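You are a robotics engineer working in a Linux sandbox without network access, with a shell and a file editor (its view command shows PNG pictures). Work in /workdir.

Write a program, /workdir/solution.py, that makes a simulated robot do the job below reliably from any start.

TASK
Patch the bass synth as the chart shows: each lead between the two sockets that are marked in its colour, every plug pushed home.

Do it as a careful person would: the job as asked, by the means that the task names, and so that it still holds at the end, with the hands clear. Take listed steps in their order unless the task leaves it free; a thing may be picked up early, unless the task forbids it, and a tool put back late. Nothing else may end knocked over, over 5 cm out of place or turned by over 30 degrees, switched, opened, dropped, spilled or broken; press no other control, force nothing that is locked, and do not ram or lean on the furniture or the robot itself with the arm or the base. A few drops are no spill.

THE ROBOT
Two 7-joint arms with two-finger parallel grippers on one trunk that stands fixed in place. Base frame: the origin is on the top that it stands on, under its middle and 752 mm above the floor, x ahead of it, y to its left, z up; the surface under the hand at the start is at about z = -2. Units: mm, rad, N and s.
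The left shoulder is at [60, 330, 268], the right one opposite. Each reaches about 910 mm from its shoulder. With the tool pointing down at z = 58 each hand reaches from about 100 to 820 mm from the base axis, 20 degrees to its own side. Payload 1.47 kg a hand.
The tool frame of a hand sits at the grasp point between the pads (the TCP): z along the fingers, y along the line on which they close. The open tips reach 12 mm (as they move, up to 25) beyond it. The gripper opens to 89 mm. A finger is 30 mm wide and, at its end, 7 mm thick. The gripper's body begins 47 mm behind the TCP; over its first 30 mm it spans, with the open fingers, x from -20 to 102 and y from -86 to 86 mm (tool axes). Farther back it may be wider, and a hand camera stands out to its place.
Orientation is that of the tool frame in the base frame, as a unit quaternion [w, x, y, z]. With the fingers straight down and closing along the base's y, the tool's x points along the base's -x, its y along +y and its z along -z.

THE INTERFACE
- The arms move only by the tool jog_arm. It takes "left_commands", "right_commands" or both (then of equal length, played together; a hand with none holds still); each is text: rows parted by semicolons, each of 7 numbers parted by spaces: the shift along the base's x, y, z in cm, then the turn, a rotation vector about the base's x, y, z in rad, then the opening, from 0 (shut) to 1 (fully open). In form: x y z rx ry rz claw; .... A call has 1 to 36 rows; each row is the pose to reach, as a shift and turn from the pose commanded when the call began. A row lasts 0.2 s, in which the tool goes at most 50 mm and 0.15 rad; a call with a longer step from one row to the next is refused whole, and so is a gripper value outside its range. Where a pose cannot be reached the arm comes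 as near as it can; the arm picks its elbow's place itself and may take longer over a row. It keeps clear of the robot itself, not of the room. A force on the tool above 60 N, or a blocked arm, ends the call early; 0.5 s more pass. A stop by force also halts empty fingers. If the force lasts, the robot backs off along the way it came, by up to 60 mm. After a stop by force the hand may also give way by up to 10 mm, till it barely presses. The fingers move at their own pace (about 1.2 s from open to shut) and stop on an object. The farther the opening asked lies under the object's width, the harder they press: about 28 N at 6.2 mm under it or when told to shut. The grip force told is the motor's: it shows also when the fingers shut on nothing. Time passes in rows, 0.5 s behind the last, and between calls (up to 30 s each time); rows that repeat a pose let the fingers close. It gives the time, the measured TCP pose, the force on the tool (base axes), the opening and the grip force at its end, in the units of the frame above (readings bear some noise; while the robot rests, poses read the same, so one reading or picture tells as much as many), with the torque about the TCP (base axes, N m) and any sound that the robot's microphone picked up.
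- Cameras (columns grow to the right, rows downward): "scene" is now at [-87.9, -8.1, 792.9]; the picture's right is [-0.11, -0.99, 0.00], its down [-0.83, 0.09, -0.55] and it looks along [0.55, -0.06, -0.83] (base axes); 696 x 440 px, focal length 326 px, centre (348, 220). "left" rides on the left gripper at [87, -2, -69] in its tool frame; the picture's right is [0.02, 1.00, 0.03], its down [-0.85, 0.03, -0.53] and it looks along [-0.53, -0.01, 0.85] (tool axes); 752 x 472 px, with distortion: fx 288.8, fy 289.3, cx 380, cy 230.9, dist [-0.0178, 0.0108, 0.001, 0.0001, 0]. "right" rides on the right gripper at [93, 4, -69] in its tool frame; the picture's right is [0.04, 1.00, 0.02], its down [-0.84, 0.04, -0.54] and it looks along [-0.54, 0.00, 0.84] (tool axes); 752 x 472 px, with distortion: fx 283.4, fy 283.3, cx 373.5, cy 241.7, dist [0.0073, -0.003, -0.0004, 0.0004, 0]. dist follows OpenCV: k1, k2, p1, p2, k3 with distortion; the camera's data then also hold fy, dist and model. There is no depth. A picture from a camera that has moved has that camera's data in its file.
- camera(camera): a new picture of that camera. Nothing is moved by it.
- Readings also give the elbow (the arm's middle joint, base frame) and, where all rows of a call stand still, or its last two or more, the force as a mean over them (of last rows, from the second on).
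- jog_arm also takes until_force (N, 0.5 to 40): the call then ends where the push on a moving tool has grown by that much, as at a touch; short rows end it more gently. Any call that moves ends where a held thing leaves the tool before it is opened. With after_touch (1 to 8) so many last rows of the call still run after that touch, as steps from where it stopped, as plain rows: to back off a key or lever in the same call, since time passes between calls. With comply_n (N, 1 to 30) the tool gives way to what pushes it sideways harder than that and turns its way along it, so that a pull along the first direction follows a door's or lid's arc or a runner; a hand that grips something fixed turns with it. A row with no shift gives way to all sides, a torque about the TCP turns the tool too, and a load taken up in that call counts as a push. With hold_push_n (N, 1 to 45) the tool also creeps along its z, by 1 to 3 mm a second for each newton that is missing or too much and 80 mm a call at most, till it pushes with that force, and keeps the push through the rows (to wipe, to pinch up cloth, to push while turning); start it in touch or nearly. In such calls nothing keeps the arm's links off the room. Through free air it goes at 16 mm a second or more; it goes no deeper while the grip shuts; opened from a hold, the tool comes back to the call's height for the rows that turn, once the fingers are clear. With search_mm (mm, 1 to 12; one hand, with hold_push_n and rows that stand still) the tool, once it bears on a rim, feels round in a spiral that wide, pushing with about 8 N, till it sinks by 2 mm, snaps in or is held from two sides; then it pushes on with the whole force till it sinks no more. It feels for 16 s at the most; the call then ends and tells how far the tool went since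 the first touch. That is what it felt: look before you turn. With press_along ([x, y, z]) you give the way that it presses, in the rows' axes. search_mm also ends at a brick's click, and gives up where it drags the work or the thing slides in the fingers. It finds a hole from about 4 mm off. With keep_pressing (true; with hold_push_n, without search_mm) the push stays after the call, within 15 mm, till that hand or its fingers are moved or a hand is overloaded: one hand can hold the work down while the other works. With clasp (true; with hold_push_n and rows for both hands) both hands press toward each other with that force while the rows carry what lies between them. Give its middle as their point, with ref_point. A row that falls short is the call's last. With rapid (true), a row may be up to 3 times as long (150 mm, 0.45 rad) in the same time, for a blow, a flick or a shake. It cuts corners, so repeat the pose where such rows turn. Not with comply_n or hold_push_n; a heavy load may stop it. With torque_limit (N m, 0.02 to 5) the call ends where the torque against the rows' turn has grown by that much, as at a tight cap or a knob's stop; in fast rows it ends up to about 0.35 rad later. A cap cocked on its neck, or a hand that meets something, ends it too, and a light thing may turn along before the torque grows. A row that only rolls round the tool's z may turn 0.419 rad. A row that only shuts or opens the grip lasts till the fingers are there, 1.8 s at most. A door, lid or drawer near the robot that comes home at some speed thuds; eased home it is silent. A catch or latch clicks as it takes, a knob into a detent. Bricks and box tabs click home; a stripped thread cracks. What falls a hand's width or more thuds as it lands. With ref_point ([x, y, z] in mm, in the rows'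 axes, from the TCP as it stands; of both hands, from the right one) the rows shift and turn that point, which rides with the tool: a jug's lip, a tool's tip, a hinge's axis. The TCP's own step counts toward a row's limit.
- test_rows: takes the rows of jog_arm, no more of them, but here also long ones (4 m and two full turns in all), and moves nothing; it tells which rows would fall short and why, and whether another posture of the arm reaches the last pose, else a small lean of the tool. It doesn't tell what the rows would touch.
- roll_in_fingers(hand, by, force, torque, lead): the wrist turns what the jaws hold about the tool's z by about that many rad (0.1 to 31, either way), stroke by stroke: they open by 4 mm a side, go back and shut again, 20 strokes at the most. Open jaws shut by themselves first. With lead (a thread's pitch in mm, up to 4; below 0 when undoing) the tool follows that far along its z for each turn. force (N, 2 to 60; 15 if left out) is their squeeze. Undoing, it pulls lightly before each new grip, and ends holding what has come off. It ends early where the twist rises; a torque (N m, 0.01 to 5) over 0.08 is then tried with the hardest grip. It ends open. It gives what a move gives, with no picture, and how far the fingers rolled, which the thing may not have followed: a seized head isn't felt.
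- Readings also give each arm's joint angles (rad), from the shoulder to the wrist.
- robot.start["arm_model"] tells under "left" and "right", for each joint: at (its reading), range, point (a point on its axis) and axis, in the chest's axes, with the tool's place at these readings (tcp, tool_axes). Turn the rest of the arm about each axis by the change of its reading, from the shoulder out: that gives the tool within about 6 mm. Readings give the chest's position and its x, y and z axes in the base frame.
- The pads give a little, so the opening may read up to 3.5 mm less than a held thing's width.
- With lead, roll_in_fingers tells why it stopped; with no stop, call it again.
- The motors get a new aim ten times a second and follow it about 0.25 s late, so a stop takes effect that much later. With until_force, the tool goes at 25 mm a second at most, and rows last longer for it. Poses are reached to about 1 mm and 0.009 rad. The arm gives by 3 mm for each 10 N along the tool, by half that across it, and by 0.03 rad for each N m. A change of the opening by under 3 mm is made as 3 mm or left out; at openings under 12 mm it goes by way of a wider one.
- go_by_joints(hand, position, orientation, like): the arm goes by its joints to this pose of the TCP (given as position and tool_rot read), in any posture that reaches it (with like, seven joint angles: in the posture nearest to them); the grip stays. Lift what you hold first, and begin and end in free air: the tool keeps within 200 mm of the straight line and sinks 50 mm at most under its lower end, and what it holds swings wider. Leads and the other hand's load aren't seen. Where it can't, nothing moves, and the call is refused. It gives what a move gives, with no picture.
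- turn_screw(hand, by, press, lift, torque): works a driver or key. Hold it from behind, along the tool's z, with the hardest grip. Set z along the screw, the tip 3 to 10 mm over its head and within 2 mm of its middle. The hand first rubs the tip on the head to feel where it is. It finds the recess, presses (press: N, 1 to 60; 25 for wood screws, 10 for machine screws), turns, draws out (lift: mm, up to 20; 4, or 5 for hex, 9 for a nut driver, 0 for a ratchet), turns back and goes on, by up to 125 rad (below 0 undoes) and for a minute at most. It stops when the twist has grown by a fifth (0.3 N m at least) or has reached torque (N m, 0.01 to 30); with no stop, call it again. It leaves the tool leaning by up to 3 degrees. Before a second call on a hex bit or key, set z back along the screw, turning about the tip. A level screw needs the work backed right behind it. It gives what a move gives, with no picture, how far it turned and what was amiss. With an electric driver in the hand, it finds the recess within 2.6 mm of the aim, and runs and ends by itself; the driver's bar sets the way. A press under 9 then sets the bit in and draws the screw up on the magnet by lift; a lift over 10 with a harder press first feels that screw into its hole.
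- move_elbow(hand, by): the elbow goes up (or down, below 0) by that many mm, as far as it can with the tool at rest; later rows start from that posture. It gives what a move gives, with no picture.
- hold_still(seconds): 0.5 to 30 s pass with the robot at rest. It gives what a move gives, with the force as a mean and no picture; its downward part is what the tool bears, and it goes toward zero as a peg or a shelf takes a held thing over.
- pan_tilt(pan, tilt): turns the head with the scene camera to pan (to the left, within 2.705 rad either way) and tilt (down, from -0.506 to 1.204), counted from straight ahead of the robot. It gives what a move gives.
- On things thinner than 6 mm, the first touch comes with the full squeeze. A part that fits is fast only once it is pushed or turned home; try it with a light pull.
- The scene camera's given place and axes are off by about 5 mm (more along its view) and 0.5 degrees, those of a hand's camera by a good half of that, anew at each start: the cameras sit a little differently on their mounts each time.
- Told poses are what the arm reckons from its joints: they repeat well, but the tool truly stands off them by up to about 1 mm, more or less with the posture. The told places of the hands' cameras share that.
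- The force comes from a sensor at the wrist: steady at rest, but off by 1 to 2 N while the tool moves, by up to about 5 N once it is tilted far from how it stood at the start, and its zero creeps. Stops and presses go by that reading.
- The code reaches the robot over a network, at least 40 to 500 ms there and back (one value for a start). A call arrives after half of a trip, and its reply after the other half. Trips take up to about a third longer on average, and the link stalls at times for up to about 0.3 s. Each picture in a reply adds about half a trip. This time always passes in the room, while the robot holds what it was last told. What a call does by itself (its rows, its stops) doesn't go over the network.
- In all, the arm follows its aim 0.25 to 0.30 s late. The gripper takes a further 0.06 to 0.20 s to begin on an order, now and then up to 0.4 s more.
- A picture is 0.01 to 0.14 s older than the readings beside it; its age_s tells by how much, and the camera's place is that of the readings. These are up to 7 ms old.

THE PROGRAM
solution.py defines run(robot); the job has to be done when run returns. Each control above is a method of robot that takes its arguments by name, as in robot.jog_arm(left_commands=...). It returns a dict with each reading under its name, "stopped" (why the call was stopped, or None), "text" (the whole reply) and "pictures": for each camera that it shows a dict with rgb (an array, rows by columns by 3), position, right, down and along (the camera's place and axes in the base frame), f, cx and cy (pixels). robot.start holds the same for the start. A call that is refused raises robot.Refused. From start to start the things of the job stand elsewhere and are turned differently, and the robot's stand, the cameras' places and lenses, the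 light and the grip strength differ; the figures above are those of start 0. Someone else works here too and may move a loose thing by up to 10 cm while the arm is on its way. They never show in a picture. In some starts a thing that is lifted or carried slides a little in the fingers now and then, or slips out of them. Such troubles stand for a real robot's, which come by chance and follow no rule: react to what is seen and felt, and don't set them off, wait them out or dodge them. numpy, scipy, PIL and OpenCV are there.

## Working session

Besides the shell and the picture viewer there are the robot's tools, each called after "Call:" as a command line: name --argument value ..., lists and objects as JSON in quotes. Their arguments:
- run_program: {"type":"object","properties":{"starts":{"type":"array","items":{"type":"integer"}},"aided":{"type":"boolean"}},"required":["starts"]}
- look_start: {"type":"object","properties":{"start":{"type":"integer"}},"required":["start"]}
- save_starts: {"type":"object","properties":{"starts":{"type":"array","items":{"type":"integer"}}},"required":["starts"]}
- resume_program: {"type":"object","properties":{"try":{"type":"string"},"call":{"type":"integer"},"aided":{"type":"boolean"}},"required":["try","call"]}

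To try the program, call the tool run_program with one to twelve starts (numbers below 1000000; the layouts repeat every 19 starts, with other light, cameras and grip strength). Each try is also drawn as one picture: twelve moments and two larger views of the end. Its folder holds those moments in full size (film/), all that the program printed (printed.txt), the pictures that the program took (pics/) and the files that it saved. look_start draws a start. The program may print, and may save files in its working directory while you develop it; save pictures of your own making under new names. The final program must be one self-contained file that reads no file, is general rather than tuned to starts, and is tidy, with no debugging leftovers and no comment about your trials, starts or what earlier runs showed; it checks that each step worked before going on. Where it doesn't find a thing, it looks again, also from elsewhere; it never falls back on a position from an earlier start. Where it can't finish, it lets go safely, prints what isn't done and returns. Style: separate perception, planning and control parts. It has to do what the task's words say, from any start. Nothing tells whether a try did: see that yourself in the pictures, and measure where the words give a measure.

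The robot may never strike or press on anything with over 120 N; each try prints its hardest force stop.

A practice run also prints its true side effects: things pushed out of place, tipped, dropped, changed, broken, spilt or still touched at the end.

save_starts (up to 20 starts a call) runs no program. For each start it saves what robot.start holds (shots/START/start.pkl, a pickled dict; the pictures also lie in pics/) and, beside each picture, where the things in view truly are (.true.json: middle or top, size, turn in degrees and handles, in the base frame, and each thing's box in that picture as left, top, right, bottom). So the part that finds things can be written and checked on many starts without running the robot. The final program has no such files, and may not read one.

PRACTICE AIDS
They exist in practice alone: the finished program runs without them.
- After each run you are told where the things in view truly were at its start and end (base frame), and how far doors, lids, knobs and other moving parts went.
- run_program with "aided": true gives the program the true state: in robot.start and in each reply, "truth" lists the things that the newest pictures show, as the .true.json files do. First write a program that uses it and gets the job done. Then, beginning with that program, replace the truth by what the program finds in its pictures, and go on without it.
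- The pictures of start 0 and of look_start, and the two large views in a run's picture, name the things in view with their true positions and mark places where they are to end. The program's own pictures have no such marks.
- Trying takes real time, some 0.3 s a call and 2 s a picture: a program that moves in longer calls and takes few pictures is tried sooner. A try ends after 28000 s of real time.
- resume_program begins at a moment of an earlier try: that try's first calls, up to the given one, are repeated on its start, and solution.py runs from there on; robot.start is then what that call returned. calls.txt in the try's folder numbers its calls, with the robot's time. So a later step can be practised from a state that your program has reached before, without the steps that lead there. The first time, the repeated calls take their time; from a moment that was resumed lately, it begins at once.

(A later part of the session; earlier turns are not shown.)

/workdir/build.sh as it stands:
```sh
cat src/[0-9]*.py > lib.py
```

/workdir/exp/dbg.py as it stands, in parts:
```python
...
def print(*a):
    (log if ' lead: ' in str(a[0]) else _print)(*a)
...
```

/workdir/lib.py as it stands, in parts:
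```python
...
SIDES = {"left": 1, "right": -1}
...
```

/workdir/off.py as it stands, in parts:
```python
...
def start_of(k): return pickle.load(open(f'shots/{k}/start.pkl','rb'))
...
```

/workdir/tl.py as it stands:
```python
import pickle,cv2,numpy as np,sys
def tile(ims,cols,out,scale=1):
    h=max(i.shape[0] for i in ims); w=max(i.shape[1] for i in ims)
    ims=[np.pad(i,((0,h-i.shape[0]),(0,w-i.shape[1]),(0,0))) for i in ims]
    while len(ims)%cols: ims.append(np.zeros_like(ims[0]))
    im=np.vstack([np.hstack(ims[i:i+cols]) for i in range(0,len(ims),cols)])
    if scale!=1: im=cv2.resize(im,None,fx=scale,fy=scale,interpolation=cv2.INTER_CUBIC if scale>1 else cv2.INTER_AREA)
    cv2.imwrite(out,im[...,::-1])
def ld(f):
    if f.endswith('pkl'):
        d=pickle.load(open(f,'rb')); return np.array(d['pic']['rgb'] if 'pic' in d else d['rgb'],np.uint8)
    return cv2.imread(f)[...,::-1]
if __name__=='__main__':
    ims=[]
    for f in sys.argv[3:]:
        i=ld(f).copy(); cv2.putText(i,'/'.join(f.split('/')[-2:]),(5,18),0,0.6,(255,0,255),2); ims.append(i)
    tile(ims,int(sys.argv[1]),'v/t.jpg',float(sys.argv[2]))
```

```bash
cd /workdir && cat src/11_panel.py src/12_chart.py; cat sim.py
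```

```text
def find_synth(view, z):
    """A rough pose of the synth from its two rows of bright rings, taken to lie at height z."""
    step = 1.5
    grid = level_grid(np.array([500.0, 0.0, z]), 480, step)
    white = view.sample(view.white, grid)
    radius = step * np.hypot(*np.mgrid[-10:11, -10:11])
    disc, rim = (cv2.filter2D(white, -1, k / k.sum()) for k in (radius < 8.5, abs(radius - 13) < 1.5))
    response = (disc - rim) / (disc + rim + 30)
    response *= cv2.erode(view.sample(view.open, grid), np.ones((9, 9), np.uint8))
    spots = grid[tuple(peaks(response, 0.12, 8)[:80].T)][:, :2]
    if len(spots) < 12:
        return None

    def sample(layer, points):
        return read_pixels(layer, (points[..., 1::-1] - grid[0, 0, 1::-1]) / step)

    tree, best, best_score = cKDTree(spots), None, 0.0
    rings = SOCKET_VU @ [1, 1j]
    for a, b in itertools.permutations(spots @ [1, 1j], 2):
        factor = (b - a) / (rings[3] - rings[0])
        if not 0.82 < abs(factor) < 1.2:
            continue
        for first in range(4):
            guess = a + (rings - rings[first]) * factor
            miss, nearest = tree.query(np.c_[guess.real, guess.imag])
            hit = miss < 5
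            if hit.sum() < 11 or not (hit[[0, 7]].any() and hit[[6, 13]].any()):
                continue
            slope, offset = np.polyfit(rings[hit], spots[nearest[hit]] @ [1, 1j], 1)
            synth = Synth(np.array([offset.real, offset.imag, z]), np.angle(slope, deg=True), abs(slope))
            rear = np.median(sample(white, synth.point([[-135, u] for u in range(-120, 121, 10)])))
            knobs = sample(disc, view.at_height(view.pixel(synth.point(KNOB_VU, 12)), z))
            score = sample(response, synth.point(SOCKET_VU)).sum()
            if score > best_score and np.median(knobs) > 1.8 * rear:
                best, best_score = synth, score
    return best


def measure_rings(view, synth):
    """The pixels of the middles of those socket rings that show whole, by socket index."""
    spokes = heading(np.arange(0, 360, 10))
    radii = synth.scale * np.arange(6.0, 12.6, 0.1)
    found = {}
    for index, centre in enumerate(synth.point(SOCKET_VU)):
        near = level_grid(centre, 9, 1.0).reshape(-1, 1, 3)
        inner, outer = (view.sample(view.white, near + r * synth.scale * spokes).mean(1) for r in (7, 11.5))
        centre = near[np.argmax(inner - outer), 0]
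        for _ in range(3):
            points = centre + spokes[:, None] * radii[:, None]
            fall = -ndimage.gaussian_filter1d(view.sample(view.white, points), 5, axis=1, order=1, mode="nearest")
            edge = radii[fall.argmax(1)]
            design = np.c_[spokes[:, :2], np.ones(len(spokes))]
            fit = np.linalg.lstsq(design, edge, rcond=None)[0]
            centre = centre + [fit[0], fit[1], 0]
        is_round = np.std(edge - design @ fit) < 0.35 and abs(fit[2] / synth.scale - RING_RADIUS) < 1
        if is_round and view.sample(view.open, points).min() > 0.5:
            found[index] = view.pixel(centre)
    return found


def fit_survey(views, synth):
    """Solve for the synth's pose and scale together with the hand cameras' seats."""
    calibrations = {side: Calibration() for side in SIDES}
    spread = np.array([3.0, 3.0, 3.0, 0.3, 0.3, 0.3])
    for _ in range(2):
        seen = [(view, rings) for view in views if len(rings := measure_rings(view, synth)) >= 6]
        if any(sum(view.side == side for view, _ in seen) < 3 for side in SIDES):
            raise Setback("the sockets did not show in enough pictures")

        def errors(x):
            points = Synth(x[:3], x[3], x[4]).point(SOCKET_VU)
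            seats = dict(zip(SIDES, x[5:17].reshape(2, 6)))
            parts = [seat / spread for seat in seats.values()] + [x[17:] / 0.4]
            for (view, rings), sag in zip(seen, x[17:].reshape(-1, 3)):
                camera = Calibration(seats[view.side]).correct(view.told).shifted(sag)
                parts.append((view.pixel(points[list(rings)], camera) - list(rings.values())).ravel() / 0.2)
            return np.concatenate(parts)

        start = np.r_[synth.origin, synth.yaw, synth.scale, np.zeros(12 + 3 * len(seen))]
        x = least_squares(errors, least_squares(errors, start, x_scale="jac").x, loss="soft_l1", x_scale="jac").x
        synth = Synth(x[:3], x[3], x[4])
        for side, seat in zip(SIDES, x[5:17].reshape(2, 6)):
            own = [view for view, _ in seen if view.side == side]
            calibrations[side] = Calibration(seat, white_balance(own, synth), lead_hues(own, synth))
        for view in views:
            view.calibrate(calibrations[view.side])
    return synth, calibrations


def white_balance(views, synth):
    """Channel gains that make the sockets' rings grey."""
    points = synth.point(SOCKET_VU)[:, None] + 6.5 * synth.scale * heading(np.arange(0, 360, 30))
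    colours = np.concatenate([np.stack([view.sample(view.rgb[..., k], points).ravel() for k in range(3)], 1)
                              for view in views])
    colours = colours[(colours.max(1) < 245) & (colours.min(1) > 70)]
    if len(colours) < 20:
        return np.ones(3)
    return np.median(colours.mean(1, keepdims=True) / colours, 0)


def lead_points(view, colour, synth):
    """Points of the table beside the synth where something thin shows in a lead's colour."""
    points = level_grid(synth.point([-60, 0], -CASE_HEIGHT), 480, 2).reshape(-1, 3)
    v = synth.frame.to_local(points)[:, 0]
    points = points[(synth.outside(points) > 60) & (-200 < v) & (v < 80)]
    thin = cv2.morphologyEx(view.chroma, cv2.MORPH_TOPHAT, np.ones((21, 21), np.uint8)) > 50
    return points[view.sample(view.cover(colour) * view.open * thin * (view.saturation > 0.58), points) > 0.9]


def lead_hues(views, synth):
    """The hues in which a camera shows the leads that lie beside the synth."""
    hues = dict(HUES)
    for colour, usual in HUES.items():
        offs = []
        for view in views:
            columns, rows = view.pixel(lead_points(view, colour, synth)).round().astype(int).T
            offs += list(wrap(view.hue[rows, columns] - usual))
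        if len(offs) > 30:
            hues[colour] = usual + float(np.clip(np.median(offs), -9, 9))
    return hues


class PanelPrint:
    """The look of the panel's rings and lettering, by which the synth is found again after it has moved."""

    STEP = 2.0
    PLACES = np.stack(np.meshgrid(np.arange(-88, 63, STEP), np.arange(-142, 143, STEP), indexing="ij"), -1)

    def __init__(self, views, synth):
        points = synth.point(self.PLACES)
        shots = np.array([self._lettering(view, points, 1.0) for view in views])
        shots[:, 0] /= np.maximum(np.percentile(shots[:, 0] * shots[:, 1], 97, axis=(1, 2), keepdims=True), 20)
        self.look = np.ma.median(np.ma.masked_where(shots[:, 1] < 0.5, shots[:, 0]), 0).filled(0).astype(np.float32)

    @staticmethod
    def _layers(view, blur):
        plain = cv2.erode(view.open * (view.chroma < 45), np.ones((5, 5), np.uint8))
        bright = cv2.morphologyEx(view.white, cv2.MORPH_TOPHAT, np.ones((45, 45), np.uint8))
        return cv2.GaussianBlur(bright, (0, 0), blur), plain

    def _lettering(self, view, points, blur):
        return [view.sample(layer, points) for layer in self._layers(view, blur)]

    def locate(self, views, synth):
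        """The synth as it stands now and how well its print matches there, from 0 to 1."""
        near, match = self._refine(views, synth)
        if match < 0.8:
            far, far_match = self._refine(views, self._search(views, synth))
            if far_match > max(match + 0.1, 0.72):
                return far, far_match
        return near, match

    def _refine(self, views, synth):
        places, look = self.PLACES.reshape(-1, 2)[::3], cv2.GaussianBlur(self.look, (0, 0), 0.6).ravel()[::3]
        parts = []
        for view in views:
            bright, plain = self._layers(view, 1.2)
            points = synth.point(places)
            shown = (view.sample(plain, points) > 0.5) & (unit(view.camera.p - points)[:, 2] > 0.36)
            if shown.sum() > 150:
                parts.append((view, bright, places[shown], unit(look[shown] - look[shown].mean())))
        if not parts:
            return synth, 0.0

        def placed(x):
            return Synth(np.r_[x[:2], synth.origin[2]], x[2], synth.scale)

        def score(placings):
            matches = []
            for view, bright, shown, wanted in parts:
                seen = view.sample(bright, np.array([placed(x).point(shown) for x in placings]))
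                matches.append(unit(seen - seen.mean(1, keepdims=True)) @ wanted)
            return np.average(matches, 0, [len(part[2]) for part in parts])

        best, match = climb(score, np.r_[synth.origin[:2], synth.yaw], [1.2, 1.2, 0.5], 5)
        return placed(best), match

    def _search(self, views, synth):
        best, best_match = synth, 0.0
        look = cv2.GaussianBlur(self.look, (0, 0), 1.2)
        ticks = np.arange(-330, 331, self.STEP)
        places = np.stack(np.meshgrid(ticks, ticks, indexing="ij"), -1)
        layers = [np.multiply(*self._layers(view, 1.0)) for view in views]
        for twist in range(-24, 25, 3):
            turned = Synth(synth.origin, synth.yaw + twist, synth.scale)
            seen = np.max([view.sample(layer, turned.point(places)) for view, layer in zip(views, layers)], 0)
            seen = cv2.GaussianBlur(seen, (0, 0), 1.2)
            seen += 6 * (np.indices(seen.shape).sum(0) % 2)
            _, match, _, (col, row) = cv2.minMaxLoc(cv2.matchTemplate(seen, look, cv2.TM_CCOEFF_NORMED))
            if match > best_match:
                origin = turned.point(places[row, col] - self.PLACES[0, 0])
                best, best_match = Synth(origin, turned.yaw, synth.scale), match
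        return best


@dataclass
class Chart:
    """The chart's board (x to its right, y up, z out of its face) and each colour's sockets."""
    frame: Pose
    pitch: float
    patch: dict

    @property
    def drawing(self):
        """Points all over the coloured part."""
        return self.frame.to_base(level_grid(0, 1, 0.1).reshape(-1, 3) * [3.7, 1.25, 0] * self.pitch)

    def distance(self, points):
        local = self.frame.to_local(points)
        beside = corner_distance(abs(local[..., 0]) - 4.5 * self.pitch, local[..., 1] - 4.7 * self.pitch)
        return corner_distance(beside, abs(local[..., 2] + 2) - 2)


def find_chart_dots(view):
    """The pixels of the chart's 14 socket dots in the order of SOCKETS, from an upright picture."""
    paper = cv2.morphologyEx(cv2.blur(view.white, (3, 3)), cv2.MORPH_CLOSE, np.ones((41, 41), np.uint8))
    ink = (view.white < 0.72 * paper) & (view.open > 0)
    thickness = cv2.distanceTransform(ink.astype(np.uint8), cv2.DIST_L2, cv2.DIST_MASK_PRECISE)
    spokes = heading(np.arange(0, 360, 15))[:, :2]
    dots = []
    for row, col in peaks(cv2.GaussianBlur(thickness, (0, 0), 1), 1.7, 9):
        around = np.array([col, row]) + spokes * (max(thickness[row, col], 5) + 5)
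        blank = (read_pixels(view.white, around) > 0.6 * paper[row, col])
        blank &= read_pixels(view.saturation, around) < 0.35
        solid = view.saturation[row, col] > 0.5 and thickness[row, col] > 3.5
        hole = view.value[row, col] < 0.4 * paper[row, col] and thickness[row, col] < 9
        if blank.mean() > 0.6 and paper[row, col] > 70 and (solid or hole):
            dots.append((col, row, solid))
    if len(dots) < 14:
        return None
    dots, solid = np.array(dots, float)[:, :2], np.array(dots)[:, 2] > 0
    tree, rows = cKDTree(dots), set()
    for a, b in itertools.permutations(dots, 2):
        span = b - a
        if span[0] < max(100, 1.2 * abs(span[1])):
            continue
        for depth_ratio in np.geomspace(0.6, 1.66, 15):
            share = np.arange(7) / (np.arange(7) + depth_ratio * np.arange(6, -1, -1))
            miss, nearest = tree.query(a + share[:, None] * span)
            if miss.max() < 5 and solid[nearest].sum() >= 4:
                rows.add(tuple(nearest))
    plan = np.array(SOCKETS, float)[:, ::-1]
    for upper, lower in itertools.permutations(rows, 2):
        grid = dots[list(upper + lower)]
        if not set(upper) & set(lower) and grid[:7, 1].mean() < grid[7:, 1].mean():
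            fitted = cv2.perspectiveTransform(plan[None], cv2.findHomography(plan, grid)[0])[0]
            if norm(fitted - grid).max() < 3.5:
                return fitted
    return None


def read_patch(view, dots):
    """Each colour's pair of sockets, or None if the dots don't pair up."""
    inside = dots[:, None] + 3 * heading(np.arange(0, 360, 45))[:, :2]
    inks = np.stack([read_pixels(view.image[..., k], inside).mean(1) for k in range(3)], 1)
    hue, saturation, value = cv2.cvtColor(inks[None], cv2.COLOR_RGB2HSV)[0].T
    marked = np.flatnonzero((saturation > 0.4) & (saturation * value > 35))
    names = 2 * list(HUES)
    pairs = {}
    for dot, name in zip(*linear_sum_assignment(wrap(hue[marked, None] - [HUES[n] for n in names]) ** 2)):
        pairs.setdefault(names[name], []).append(marked[dot])
    if not pairs or any(len(pair) != 2 or abs(wrap(np.ptp(hue[pair]))) > 9 for pair in pairs.values()):
        return None
    return {colour: [SOCKETS[k] for k in pair] for colour, pair in pairs.items()}


def read_chart(views):
    """The chart, once two pictures from different places agree on it."""
    seen = [(view, dots, read_patch(view, dots)) for view in views if (dots := find_chart_dots(view)) is not None]
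    for (one, dots, patch), (other, other_dots, other_patch) in itertools.combinations(seen, 2):
        if patch and patch == other_patch and norm(one.camera.p - other.camera.p) > 50:
            points = np.array([triangulate([one, other], pair) for pair in zip(dots, other_dots)])
            design = [[1, col - 3, 0.5 - row] for row, col in SOCKETS]
            origin, right, up = np.linalg.lstsq(design, points, rcond=None)[0]
            out = unit(np.cross(right, up))
            return Chart(Pose(origin, np.c_[unit(right), np.cross(out, unit(right)), out]), norm(right), patch)
    return None
"""Kinematic dry run of the whole job with true positions in place of perception."""
import os; os.environ['OMP_NUM_THREADS']=os.environ['OPENBLAS_NUM_THREADS']='1'
from off import *
import lib, traceback, resource
D=pickle.load(open('v/worlds.pkl','rb')); W=worlds()
VERB=os.environ.get('V')
def jac(K,q):
    p,R,pts,ax=K.forward(q[None]); return p[0],R[0],np.concatenate([np.cross(ax[0],p[0]-pts[0])/300,ax[0]],1).T
class Sim:
    class Refused(Exception): pass
    def __init__(s,k,world):
        s.start=start_of(k); s.w=world; s.notes={}; s.calls=0; s.time=0
        chest=Pose(np.array(s.start["chest position"]),np.eye(3))
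        s.K={a:Kinematics(s.start['arm_model'][a],chest) for a in SIDES}
        s.q={a:np.array(s.start[a+'_joint angles']) for a in SIDES}; s.aim={a:s.pose(a) for a in SIDES}; s.width={a:89. for a in SIDES}; s.tag=''
    def pose(s,a): p,R,_=jac(s.K[a],s.q[a]); return Pose(p,R)
    def reply(s,text=''):
        r=dict(text=text,stopped=None); s.calls+=1; s.time+=1
        for a in SIDES:
            P=s.pose(a); x,y,z,w=Rotation.from_matrix(P.R).as_quat()
            r.update({a+'_position':P.p,a+'_tool_rot':[w,x,y,z],a+'_joint angles':s.q[a].copy(),a+'_force':[0,0,0],a+'_moment':[0,0,0],a+'_gripper_width':s.width[a]})
        if VERB: print('  ',s.tag,s.who(4),*[f'{a[0]} {r[a+"_position"].round()} {s.q[a]}' for a in s.moved],text)
        return r
    def who(s,n=1):
        return '<'.join([f.name for f in traceback.extract_stack()[::-1] if f.filename.endswith('lib.py') and f.name not in (('jog','move','ease','_call','<genexpr>')+(('glide','swing','travel') if n==1 else ()))][:n])
    def note(s,key,v,lim):
        if v<lim and v<s.notes.get((s.tag,key),(1e9,))[0]: s.notes[s.tag,key]=(v,s.who())
    def check(s,moved):
        L={a:s.K[a].links(s.q[a][None])[0] for a in SIDES}; P={a:s.pose(a) for a in SIDES}; r=Kinematics.LINK_RADII
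        H={a:P[a].to_base(HAND_OUTLINE) for a in SIDES}; R=np.r_[r,np.zeros(len(HAND_OUTLINE[::3]))]
        A,B=(np.r_[L[a],H[a][::3]] for a in SIDES)
        s.note('arms',(norm(A[:,None]-B)-R[:,None]-R).min(),10)
        for a in moved:
            d=s.w.chart.distance(L[a])-12-r; s.note('housing',d[-4:].min(),-6)
            s.note('link',(s.w.distance(L[a])-r)[:-4].min(),0)
            h=P[a].to_base(HAND_SURFACE[::5]); s.note('hand',min(replace(s.w,filled=set()).distance(h).min(),h[:,2].min()-s.w.table+6),0)
            if s.who() in('park','dangle','hand_over','find_loose_plug','watch','catch','inspect'): s.note('cords',replace(s.w,table=-99).headroom(h).min(),-15)
            arm=s.arms[a]
            if arm.held:
                if a in s.prev: s.wind[a]+=np.degrees(rotvec(P[a].R@s.prev[a].T))[2]
                s.prev[a]=P[a].R
                tied=arm.other.held or s.lead.tether()
                if not tied: s.wind[a]=0
                s.note('wind',-abs(s.wind[a]),-130)
                if arm.other.held: s.note('taut',CORD*s.w.scale+60-norm(P['left'].p-P['right'].p),0)
                elif tied: s.note('tether',0.9*CORD*s.w.scale-norm(P[a].p-s.lead.tether()[0]),-10)
            else: s.prev.pop(a,0); s.wind[a]=0
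    def jog_arm(s,until_force=None,**k):
        rows={a:np.array([[float(x) for x in r.split()] for r in k[a+'_commands'].split(';')]) for a in SIDES if a+'_commands' in k}
        base=dict(s.aim); text=''; s.moved=list(rows)
        for i in range(len(rows[s.moved[0]])):
            for a in rows:
                r=rows[a][i]; g=Pose(base[a].p+10*r[:3],Rotation.from_rotvec(r[3:6]).as_matrix()@base[a].R); q=s.q[a]; K=s.K[a]
                s.time+=max(.2,norm(g.p-s.aim[a].p)/25*bool(until_force))/len(rows)
                for _ in range(12):
                    p,R,J=jac(K,q); e=np.r_[(g.p-p)/300,rotvec(g.R@R.T)]
                    if norm(e)<3e-4: break
                    st=J.T@np.linalg.solve(J@J.T+1e-3*np.eye(6),e); free=~((q+st>K.high-.03)|(q+st<K.low+.03))
                    if not free.all(): J=J*free; st=J.T@np.linalg.solve(J@J.T+1e-2*np.eye(6),e)
                    q=np.clip(q+st/max(1,abs(st).max()/.2),K.low+.03,K.high-.03)
                s.q[a]=q; s.aim[a]=g; s.width[a]=max(r[6]*89,14*s.w.scale)
                if norm(e)>.02: text='out of reach'; s.note('reach',-norm(e)*300,0)
            if i%2==0 or i==len(rows[a])-1: s.check(rows)
            if text:
                s.aim={a:s.pose(a) for a in SIDES}; break
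        return s.reply(text)
    def go_by_joints(s,hand,position,orientation,like):
        w,x,y,z=orientation; g=Pose(np.array(position),Rotation.from_quat([x,y,z,w]).as_matrix()); q=np.array(like); s.moved=[hand]
        for _ in range(8):
            p,R,J=jac(s.K[hand],q); q=q+J.T@np.linalg.solve(J@J.T+1e-3*np.eye(6),np.r_[(g.p-p)/300,rotvec(g.R@R.T)])
        s.time+=abs(q-s.q[hand]).max()
        for x in np.linspace(s.q[hand],q,2+int(abs(q-s.q[hand]).max()/.15)): s.q[hand]=x; s.check([hand])
        s.aim[hand]=s.pose(hand); return s.reply()
class Finder:
    def __init__(s,*a,**k): pass
    def lying(s): return list(S.plugs[S.lead.colour])
    def again(s,p): return p
    def hanging(s,spot):
        if not hasattr(S,'hang') or norm(S.hang[0]-spot)>0: S.hang=(spot,Plug(spot+rng.normal(0,[9,9,12])+[6,0,3],unit(rng.normal(0,[.05,.05,0])-Z),.9))
        return S.hang[1]
    def ranged(s,p): return replace(p,quality=.9)
    def shifted(s,p,*a): return replace(p,quality=.9)
class NoView:
    camera=Pose(np.zeros(3),np.eye(3))
lib.PlugFinder=Finder; lib.finger_room=lambda v,p:(28,0.); Arm.look=lambda s:NoView
Handling.follow_synth=lambda s,*v:True
def push_home(s,arm,socket,facing):
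    arm.move(hand_on(s.world.synth.upright(socket,0),PUSH_SEAT,facing)); s.world.home.add(socket)
Handling.push_home=push_home; Handling.gap_under=lambda s,v,k:0.
def feel(s,arm,t):
    arm.move(t)
    if rng.random()<FAIL: raise Setback('(forced)')
Handling.feel_for_hole=feel
Handling.sink=staticmethod(lambda arm,m,h:arm.move(arm.pose.shifted((h-arm.pose.p[2])*Z)))
_watch=Handling.watch
def watch(s,*a):
    if rng.random()<FAIL: raise Setback('(forced)')
    return _watch(s,*a)
Handling.watch=watch
Arm.press=lambda s,h,f,st:s.move(s.pose.shifted((max(h-s.pose.p[2],-10))*Z))
_let=Handling.let_go
def let_go(s,arm):
    if S.who()=='set_down':
        p=arm.held.to_base(arm.pose); S.plugs[s.colour]=[Plug(np.r_[p.centre[:2],s.world.table+7*s.world.scale],heading(azimuth(p.axis)+rng.normal(0,8)),.95)]; S.note('setdown',-1,0)
    _let(s,arm)
Handling.let_go=let_go
FAIL=float(os.environ.get('F',0))
def trial(n):
    global S,rng
    k=n%19; rng=np.random.default_rng(n); w=replace(W[k],filled=set(),home=set(),loose={}); P=dict(D[k]['plugs'])
    P['purple']=[(o+np.mean([x[0] for x in P['orange']],0)-np.mean([x[0] for x in P['blue']],0),a) for o,a in P['orange']]
    T=turn(Z,rng.normal(0,4)*(n>18)); sh=rng.normal(0,[12,20,0])*(n>18); o=w.synth.origin
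    w.synth=Synth(o+sh,azimuth(T@heading(w.synth.yaw)),w.scale)
    S=Sim(k,w); S.prev={}; S.wind={a:0 for a in SIDES}
    S.plugs={c:[Plug(np.r_[(o+sh+T@(p-o))[:2],w.table+7*w.scale],heading(azimuth(T@a)+rng.normal(0,8)*(n>18)),rng.uniform(.85,.97)) for p,a in v] for c,v in P.items()}
    w.loose={c:np.array([p.centre-t*p.axis for p in v for t in range(-30,190,10)]) for c,v in S.plugs.items()}
    arms=both_arms(S,w); S.arms={a.side:a for a in arms}; out=[]
    lib.print=lambda x:out.append(x.replace(' lead: ',':')+'@'+[f.name for f in traceback.extract_tb(sys.exc_info()[2]) if f.name!='travel'][-1]) if 'forced' not in x else None
    leads=[Lead(arms,w,None,c) for c in patching_order(w.chart.patch)]; S.lead=leads[0]
    t=time.time()
    for a in sorted(arms,key=lambda a:-a.sign*a.pose.p[1]): a.park()
    for S.lead in leads:
        S.tag=S.lead.colour[0]; S.lead.patch()
    S.tag='end'; inspect(arms,w,leads)
    for a in arms: a.park()
    print(n,'OK' if all(l.done for l in leads) else 'FAILED',f'{S.calls}c {S.time:.0f}s cpu{time.time()-t:.0f} {resource.getrusage(0).ru_maxrss//1024}MB',*[f'{t}:{key}={v:.0f}@{who}' for (t,key),(v,who) in S.notes.items()],*[f'[{x}]x{out.count(x)}' for x in dict.fromkeys(out)],flush=True)
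if __name__=='__main__':
    for n in map(int,sys.argv[1:]): trial(n)
```

```bash
cd /workdir && cat exp/dbg.py exp/e9.py off.py ed.py simall.sh lg.py; ls runs; df -h . | tail -1; du -sh runs
```

```text
# ---- development instrumentation (not part of the final program)
import pickle, time, sys, traceback
np.set_printoptions(suppress=True, precision=1, linewidth=200)
LOG = open("log.txt", "w")
_print = print
def log(*a):
    _print(*a, file=LOG, flush=True)
def print(*a):
    (log if ' lead: ' in str(a[0]) else _print)(*a)
CALLS = [0]
class Spy:
    def __init__(s, robot):
        s._r = robot; s.start = robot.start; s.Refused = robot.Refused
    def __getattr__(s, name):
        def call(**k):
            CALLS[0] += 1
            who = '<'.join([f.name for f in traceback.extract_stack()[-2:-8:-1] if f.name not in ('jog', 'move', 'ease', '_call', '<genexpr>', 'after', 'plug_in', 'wrapped', 'next_step', 'patch', 'run')][:3])
            how = {a: b for a, b in k.items() if a not in ('left_commands', 'right_commands', 'hand', 'position', 'orientation', 'like', 'press_along')}
            try:
                r = getattr(s._r, name)(**k)
            except s.Refused as e:
                log(f'#{CALLS[0]}', who, 'REFUSED', e, np.array(k.get('position', [])), np.round(k.get('like', []), 2).tolist()); raise
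            side = k.get('hand') or next((a[:-9] for a in k if a.endswith('_commands')), 'right'); oth = 'left' if side == 'right' else 'right'
            Spy.time = r.get('time_s', getattr(Spy, 'time', 0))
            if name != 'camera':
                extra = [l.replace("; the commanded pose now lies on the row's line, as far along as the tool got", '').replace('the force on the tool changed by as much as was asked', 'FORCE')[:170] for l in r['text'].split('\n') if not l.startswith(('left_', 'right_', 'chest', 'head', 'time_s', 'left joints', 'right joints', 'truth', 'stops so far'))]
                q = np.array(r[side + '_joint angles'])
                log(f'#{CALLS[0]}', r['time_s'], side[0], who, r[side + '_position'], 'F', r[side + '_force'], 'w', r[side + '_gripper_width'], *(('q', q) if 'travel' in who else ()), *(('M', r[side + '_moment']) if 'rise' in who or 'sink' in who or r['stopped'] else ()), *(('other', r[oth + '_position'], r[oth + '_force']) if oth + '_commands' in k or norm(np.array(r[oth + '_force'])) > 2.5 else ()),
                    'dq %.2f' % abs(q - k['like']).max() if 'like' in k else '', how or '', extra or '')
            else:
                Spy.last = r
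            return r
        return call
_look = Arm.look
def look(self):
    v = _look(self); w = self.planner.world
    who = [f.name for f in traceback.extract_stack()[:-1] if f.name[0] != '<'][-1]
    v.name = f'v{CALLS[0]:04d}_{who}'
    pickle.dump(dict(pic=Spy.last['pictures'][self.side], side=self.side, tool=(self.pose.p, self.pose.R), width=self.width, seat=self.calibration.seat, gains=self.calibration.gains, hues=self.calibration.hues,
                     synth=w.synth and (w.synth.origin, w.synth.yaw, w.synth.scale), table=w.table, filled=set(w.filled), time=Spy.time, q=self.q, held=self.held and (self.held.centre, self.held.axis),
                     chart=w.chart and (w.chart.frame.p, w.chart.frame.R, w.chart.pitch, w.chart.patch), truth=Spy.last.get('truth')), open(v.name + '.pkl', 'wb'))
    log('   pic', v.name, Spy.time)
    return v
Arm.look = look
def show(x):
    if isinstance(x, Plug): return 'Plug(%s %s q%.2f)' % (x.centre, np.round(x.axis, 2).tolist(), x.quality)
    if isinstance(x, Synth): return 'Synth(%s %.1f)' % (x.origin, x.yaw)
    if isinstance(x, Grasp): return 'Grasp(%s lean %.0f roll %d)' % (show(x.plug), np.degrees(np.arctan2(x.held.axis[2], x.held.axis[0])), x.roll)
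    if isinstance(x, Course): return 'Course(cost %.1f %s q %s z %s)' % (x.cost, show(x.detail), x.first, x.poses[0].R[:, 2])
    if isinstance(x, (list, tuple)): return '[' + ' '.join(map(show, x)) + ']' if len(x) < 5 else f'<{len(x)}>'
    if isinstance(x, (float, np.floating)): return '%.2f' % x
    if isinstance(x, (View, Pose)) or callable(x): return ''
    if isinstance(x, Arm): return x.side
    return str(x)
def trace(cls, name, args=False):
    f = getattr(cls, name, None)
    if f is None: return
    def wrapped(self, *a, **k):
        try: r = f(self, *a, **k)
        except Setback as e:
            log('   !!', name, e)
            if name == 'next_step': scene(self.arms[0].robot, 'setback')
            raise
        if name != 'next_step': log('   >', name, *(map(show, a) if args else ()), '=', show(r))
        return r
    setattr(cls, name, wrapped)
for n in ('lying', 'again', 'hanging'): trace(PlugFinder, n, n == 'hanging')
_shifted = PlugFinder.shifted
def shifted(self, plug, d, sp):
    r = _shifted(self, plug, d, sp); log('   > shifted', np.array(d) @ (r.centre - plug.centre), 'q%.2f' % r.quality); return r
PlugFinder.shifted = shifted
trace(PanelPrint, 'locate'); trace(Arm, 'travel'); trace(Handling, 'gap_under', True); trace(Lead, 'next_step')
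_patch = Lead.patch
def patch(self):
    log('=====', self.colour); return _patch(self)
Lead.patch = patch
def scene(robot, tag):
    r = robot.camera(camera='scene'); cv2.imwrite(f'v{CALLS[0]:04d}_{tag}_scene.png', np.array(r['pictures']['scene']['rgb'], np.uint8)[..., ::-1])
_ease = Arm.ease
def ease(self, *a, **k):
    ok = _ease(self, *a, **k)
    if not ok:
        text = self.text
        for a in (self, self.other):
            if not a.parked: a.look()
        scene(self.robot, 'ease'); self.text = text
    return ok
Arm.ease = ease
_run = run
def run(robot):
    t = time.time()
    try: _run(Spy(robot))
    except Exception: log(traceback.format_exc()); print(traceback.format_exc()[-400:])
    print('real %.0f s, cpu %.0f s' % (time.time() - t, time.process_time()))
Lead.SETBACKS=6
_p7=Lead.patch
def after(self):
    if getattr(self,'once',0): return
    self.once=1
    _p7(self)
    scene(self.arms[0].robot,'after')
Lead.patch=after
import pickle,glob,sys,time,subprocess
import os
if not os.environ.get('NOBUILD'): subprocess.run('sh build.sh',shell=True)
from lib import *
from tl import tile
np.set_printoptions(suppress=True, precision=1, linewidth=200)
def load(f):
    d=pickle.load(open(f,'rb'))
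    v=View(d['pic'],d['side'],Pose(*d['tool']),d['width']); v.calibrate(Calibration(d['seat'],d['gains'],d.get('hues',HUES))); v.d=d; v.name=f; v.truth=d['truth']
    return v
def world_of(v):
    d=v.d
    w=World(d['table'],d['synth'] and Synth(*d['synth']),d['chart'] and Chart(Pose(*d['chart'][:2]),*d['chart'][2:]),set(d['filled']))
    return w
def start_of(k): return pickle.load(open(f'shots/{k}/start.pkl','rb'))
class Fake:
    class Refused(Exception): pass
    def __init__(s,k): s.start=start_of(k)
import json
def true_plugs(truth,scale=None):
    out=[]
    for t in truth or []:
        if 'plug' in t['name']:
            s=scale or t['size'][2]/70
            a=heading(t['yaw']-90.) if t.get('tilt',0)>80 else -Z
            out.append((t['name'].split()[0],Plug(np.array(t['centre'])-9*s*a,a),t.get('tilt',0)))
    return out
def start_truth(k): return json.load(open(f'shots/{k}/pics/000_scene.true.json'))['things']
def run_views(d,pat='*'):
    fs=sorted(glob.glob(f'{d}/v*.pkl')); cal={}; w=None
    for f in fs:
        if 'view_' in f: continue
        x=pickle.load(open(f,'rb'))
        cal.setdefault(x['side'],Calibration(x['seat'],x['gains']))
        if w is None: w=world_of(load(f))
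        if len(cal)==2: break
    vs=[load(f) for f in sorted(glob.glob(f'{d}/v{pat}.pkl'))]
    vs=[v for v in vs if v.side in cal]
    for v in vs: v.calibrate(cal[v.side])
    return vs,w
def draw(v,plugs,s=1,col=(255,0,255),im=None):
    im=v.rgb.copy() if im is None else im
    for p in plugs:
        n=unit(np.cross(p.axis,p.centre-v.camera.p))
        P=p.centre+s*np.array([t*p.axis+l*n for t,l in ((14,0),(44,0),(14,0),(14,7),(-14,7),(-26,0),(-14,-7),(14,-7),(14,0))])
        cv2.polylines(im,[(v.pixel(P)*16).round().astype(np.int32)],False,col,1,cv2.LINE_AA,4)
    return im
def crop(im,px,r=40,z=3):
    x,y=np.round(px).astype(int); im=np.pad(im,((r,r),(r,r),(0,0))); x=np.clip(x,0,im.shape[1]-2*r); y=np.clip(y,0,im.shape[0]-2*r)
    return cv2.resize(im[y:y+2*r,x:x+2*r],None,fx=z,fy=z,interpolation=cv2.INTER_CUBIC)
def grey(l): return np.repeat((np.clip(l,0,1)*255).astype(np.uint8)[...,None],3,2)
def worlds():
    import os
    if os.path.exists('v/worlds.pkl'): D=pickle.load(open('v/worlds.pkl','rb'))
    else:
        D={}
        for d in sorted(glob.glob('runs/01[12]_*')):
            f=sorted(glob.glob(d+'/v*_run.pkl'))
            if f:
                x=pickle.load(open(f[0],'rb')); D[int(d.split('start')[1])]={k:x[k] for k in ('table','synth','chart','filled')}
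        pickle.dump(D,open('v/worlds.pkl','wb'))
    class V: pass
    out={}
    for k in sorted(D):
        v=V(); v.d=D[k]; out[k]=world_of(v)
    return out
def fake_arms(k,w):
    arms=both_arms(Fake(k),w)
    for a in arms:
        pose=Pose(np.array([320.,480*a.sign,340]),attitude(0,0))
        q,ok=a.kinematics.solve([pose]*6,np.array(a.kinematics.seeds(pose,(0,))))
        a.q,a.pose=q[ok][0],pose
    return arms
def sub(f,a,b,n=1):
    f='src/'+f; s=open(f).read(); assert a in s,(f,a); open(f,'w').write(s.replace(a,b,n))
def between(f,a,b,new):
    f='src/'+f; s=open(f).read(); i=s.index(a); j=s.index(b,i+1) if b else len(s); open(f,'w').write(s[:i]+new+s[j:])
# simall.sh from to
sh build.sh; export NOBUILD=1
python3 sim.py $(seq $1 2 $2) > v/s1.txt 2>&1 & python3 sim.py $(seq $(($1+1)) 2 $2) > v/s2.txt 2>&1; wait
sort -n v/s1.txt v/s2.txt | sed 's/the right arm found no way/R-noway/g; s/the left arm found no way/L-noway/g' | cut -c1-${3:-330}
import sys,re,numpy as np
# condensed: setbacks, synth moves, large forces
for d in sys.argv[1:]:
    print('##',d); last=None; n='0'
    for l in open(d+'/log.txt'):
        l=l.rstrip()
        m=re.match(r'#(\d+) ([\d.]+)?',l)
        if m: n=m.group(1)
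        if l.startswith('====='): print(l,n)
        elif '!! next_step' in l or '!! step' in l: print('  ',n,l.strip().replace('next_step ',''))
        elif '> locate' in l:
            v=np.array([float(x) for x in re.findall(r'-?\d+\.\d*',l)])
            if last is None or np.linalg.norm(v[:2]-last[:2])>4 or abs(v[3]-last[3])>1.5: print('  ',n,'synth',v.tolist())
            last=v
        elif m and ' F [' in l and 'push_home' not in l and 'sink' not in l and 'feel_for' not in l:
            f=np.array(eval(re.search(r' F (\[.*?\])',l).group(1)))
            if np.linalg.norm(f)>6.5 or 'heard' in l or 'left the' in l: print('  ',l[:60],f,l[l.find("['"):][:80] if "['" in l else '')
002_start7
003_start0
004_start0
005_start0
006_start0
007_start0
008_start0
009_start0
009_start19
010_start0
011_start1
011_start13
011_start14
011_start3
011_start5
011_start7
012_start0
012_start1
012_start10
012_start11
012_start2
012_start3
012_start4
012_start6
012_start8
012_start9
013_start0
013_start5
014_start0
014_start5
015_start0
015_start11
015_start2
015_start5
015_start7
015_start8
016_start0
016_start11
016_start2
016_start4
016_start5
016_start8
017_start191
017_start192
017_start196
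017_start198
017_start199
017_start202
017_start203
017_start204
017_start205
017_start206
017_start207
017_start208
/dev/vda        252G  7.9G   74G  10% /
6.5G	runs
```

```bash
cd /workdir && sh simall.sh 0 18 2>&1 | cut -c1-330
```

```text
0 OK 275c 1038s cpu12 126MB
1 OK 280c 1107s cpu13 133MB p:hand=-15@insert p:wind=-137@insert o:arms=-11@rise b:arms=-34@rise [blue:R-noway@hand_over]x1
2 OK 303c 1119s cpu13 129MB y:setdown=-1@set_down r:setdown=-1@set_down
3 OK 274c 1061s cpu15 136MB y:link=-40@insert end:cords=-79@park
4 OK 293c 1144s cpu15 139MB y:hand=-1@pick_up y:setdown=-1@set_down b:hand=-15@insert
5 OK 275c 1054s cpu14 136MB
6 OK 284c 1122s cpu22 139MB p:housing=-20@find_loose_plug p:wind=-131@insert o:housing=-20@find_loose_plug b:housing=-20@insert r:housing=-13@park
7 OK 277c 1079s cpu13 136MB
8 OK 343c 1611s cpu25 177MB p:wind=-145@insert o:housing=-14@set_down o:setdown=-1@set_down o:arms=-19@rise o:reach=-6@insert o:wind=-189@insert b:setdown=-1@set_down b:housing=-18@insert r:housing=-14@park [purple:R-noway@hand_over]x1 [orange:R-noway@hand_over]x4 [blue:R-noway@hand_over]x3
9 OK 271c 1038s cpu12 145MB
10 OK 274c 1047s cpu14 177MB
11 OK 273c 1033s cpu15 145MB
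12 OK 289c 1160s cpu17 177MB g:link=-5@insert g:hand=-4@insert [red:R-noway@insert]x2
13 OK 273c 1003s cpu12 145MB
14 OK 276c 1094s cpu16 177MB g:link=-68@insert g:hand=-23@insert b:cords=-71@find_loose_plug r:link=-35@insert r:hand=-2@insert r:tether=-18@insert r:wind=-141@insert
15 OK 273c 1026s cpu14 145MB
16 OK 268c 1016s cpu15 177MB y:housing=-7@rise r:housing=-10@find_loose_plug
17 OK 284c 1087s cpu13 145MB y:setdown=-1@set_down
18 OK 275c 1071s cpu12 177MB
```

```bash
cd /workdir && python3 -c "
from off import *
np.set_printoptions(precision=2)
s=start_of(0)
for a in SIDES:
    m=s['arm_model'][a]; print(np.array(m['range']).T); print(np.array(m['at']))
print([k for k in s])
"; V=1 python3 sim.py 0 | grep -E "^   y" | cut -c1-150 | grep -E "dangle|insert|pick_up" ; grep -h heard runs/017_start191/log.txt | head -3
```

```text
[[-3.05 -2.02 -3.05 -0.05 -3.05 -1.66 -3.05]
 [ 3.05  2.06  3.05  3.16  3.05  3.11  3.05]]
[ 0.47  0.12  0.21  1.59 -0.02  1.44 -2.46]
[[-3.05 -2.02 -3.05 -0.05 -3.05 -1.66 -3.05]
 [ 3.05  2.06  3.05  3.16  3.05  3.11  3.05]]
[-1.1  -0.36  0.76  2.15  0.26  1.27  2.69]
['stopped', 'text', 'time_s', 'left_position', 'left_tool_rot', 'left_force', 'left_moment', 'left_gripper_width', 'left_finger_force', 'left_joint angles', 'left_elbow', 'right_position', 'right_tool_rot', 'right_force', 'right_moment', 'right_gripper_width', 'right_finger_force', 'right_joint angles', 'right_elbow', 'chest position', 'chest axes', 'head pan, tilt', 'pictures', 'arm_model']
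   y grip<pick_up<next_step<patch r [ 383. -308.  252.] [ 0.1 -0.7  0.   2.6 -0.   1.   0.1] 
   y swing<travel<pick_up<next_step r [ 499. -286.  149.] [-0.3  0.7  0.2  1.4  0.4  1.9 -2.6] 
   y pick_up<next_step<patch r [ 499. -286.   69.] [-0.3  0.9  0.2  1.4  0.4  1.8 -2.7] 
   y grip<pick_up<next_step<patch r [ 499. -286.   69.] [-0.3  0.9  0.2  1.4  0.4  1.8 -2.7] 
   y pick_up<next_step<patch r [ 499. -286.   39.] [-0.3  0.9  0.2  1.4  0.4  1.7 -2.7] 
   y pick_up<next_step<patch r [ 499. -286.   19.] [-0.3  1.   0.2  1.4  0.3  1.7 -2.7] 
   y grip<pinch<close_on<pick_up r [ 499. -286.   19.] [-0.3  1.   0.2  1.4  0.3  1.7 -2.7] 
   y pick_up<next_step<patch r [ 499. -286.  149.] [-0.3  0.7  0.2  1.4  0.4  1.9 -2.6] 
   y glide<travel<dangle<hand_over r [ 499. -286.  706.] [-0.4 -0.1 -0.   1.1  1.1  1.7 -1.1] 
   y dangle<hand_over<next_step<patch r [526.  31. 706.] [-0.   0.1  0.6  1.1  0.4  1.1 -0.5] 
   y glide<travel<insert<plug_in r [ 656. -149.  585.] [-0.3  0.2  0.5  1.3  0.8  1.1 -1.1] 
   y glide<travel<insert<plug_in l [ 482. -105.  259.] [ 0.8  0.2  0.2  1.9 -0.7  0.8 -1.8] r [ 647. -225.  525.] [-0.5  0.1  0.4  1.5  1.   1.2 -1.3]
   y insert<plug_in<next_step<patch l [ 542. -107.  125.] [ 0.8  0.5  0.1  1.8 -0.9  0.6 -1.7] r [ 707. -227.  391.] [-0.4  0.3  0.4  1.6  1.   1.  -1
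   y insert<plug_in<next_step<patch l [ 542. -107.  117.] [ 0.8  0.5  0.1  1.8 -0.9  0.6 -1.6] 
   y insert<plug_in<next_step<patch l [ 542. -107.  100.] [ 0.8  0.6  0.   1.8 -0.9  0.5 -1.6] 
   y insert<plug_in<next_step<patch l [ 542. -107.  100.] [ 0.8  0.6  0.   1.8 -0.9  0.5 -1.6] 
   y grip<let_go<insert<plug_in l [ 542. -107.  100.] [ 0.8  0.6  0.   1.8 -0.9  0.5 -1.6] 
   y glide<travel<insert<plug_in r [ 479. -185.  261.] [-0.1 -0.5  0.5  2.5  0.   0.5 -2.7] 
   y insert<plug_in<next_step<patch r [ 539. -187.  126.] [-0.5  0.1  0.8  2.4 -1.   0.2 -1.9] 
   y insert<plug_in<next_step<patch r [ 539. -187.  119.] [-0.5  0.1  0.7  2.4 -1.1  0.2 -1.9] 
   y insert<plug_in<next_step<patch r [ 539. -187.  102.] [-0.5  0.2  0.7  2.4 -1.3  0.2 -1.7] 
   y insert<plug_in<next_step<patch r [ 539. -187.  102.] [-0.5  0.2  0.7  2.4 -1.3  0.2 -1.7] 
   y grip<let_go<insert<plug_in r [ 539. -187.  102.] [-0.5  0.2  0.7  2.4 -1.3  0.2 -1.7] 
#105 227.7 l press<push_home [537.9, -8.0, 84.8] F [-1.2, 1.6, 7.1] w 13.7 other [671.1, -151.2, 381.3] [0.2, -2.4, 3.7]   ['heard: snap']
#140 298.8 r press<push_home [523.6, -85.4, 85.2] F [-2.6, -1.5, 9.6] w 13.7   ['heard: snap']
#207 479.0 r press<push_home [529.7, -46.3, 85.6] F [-1.9, -0.9, 9.7] w 13.7   ['heard: snap']
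```

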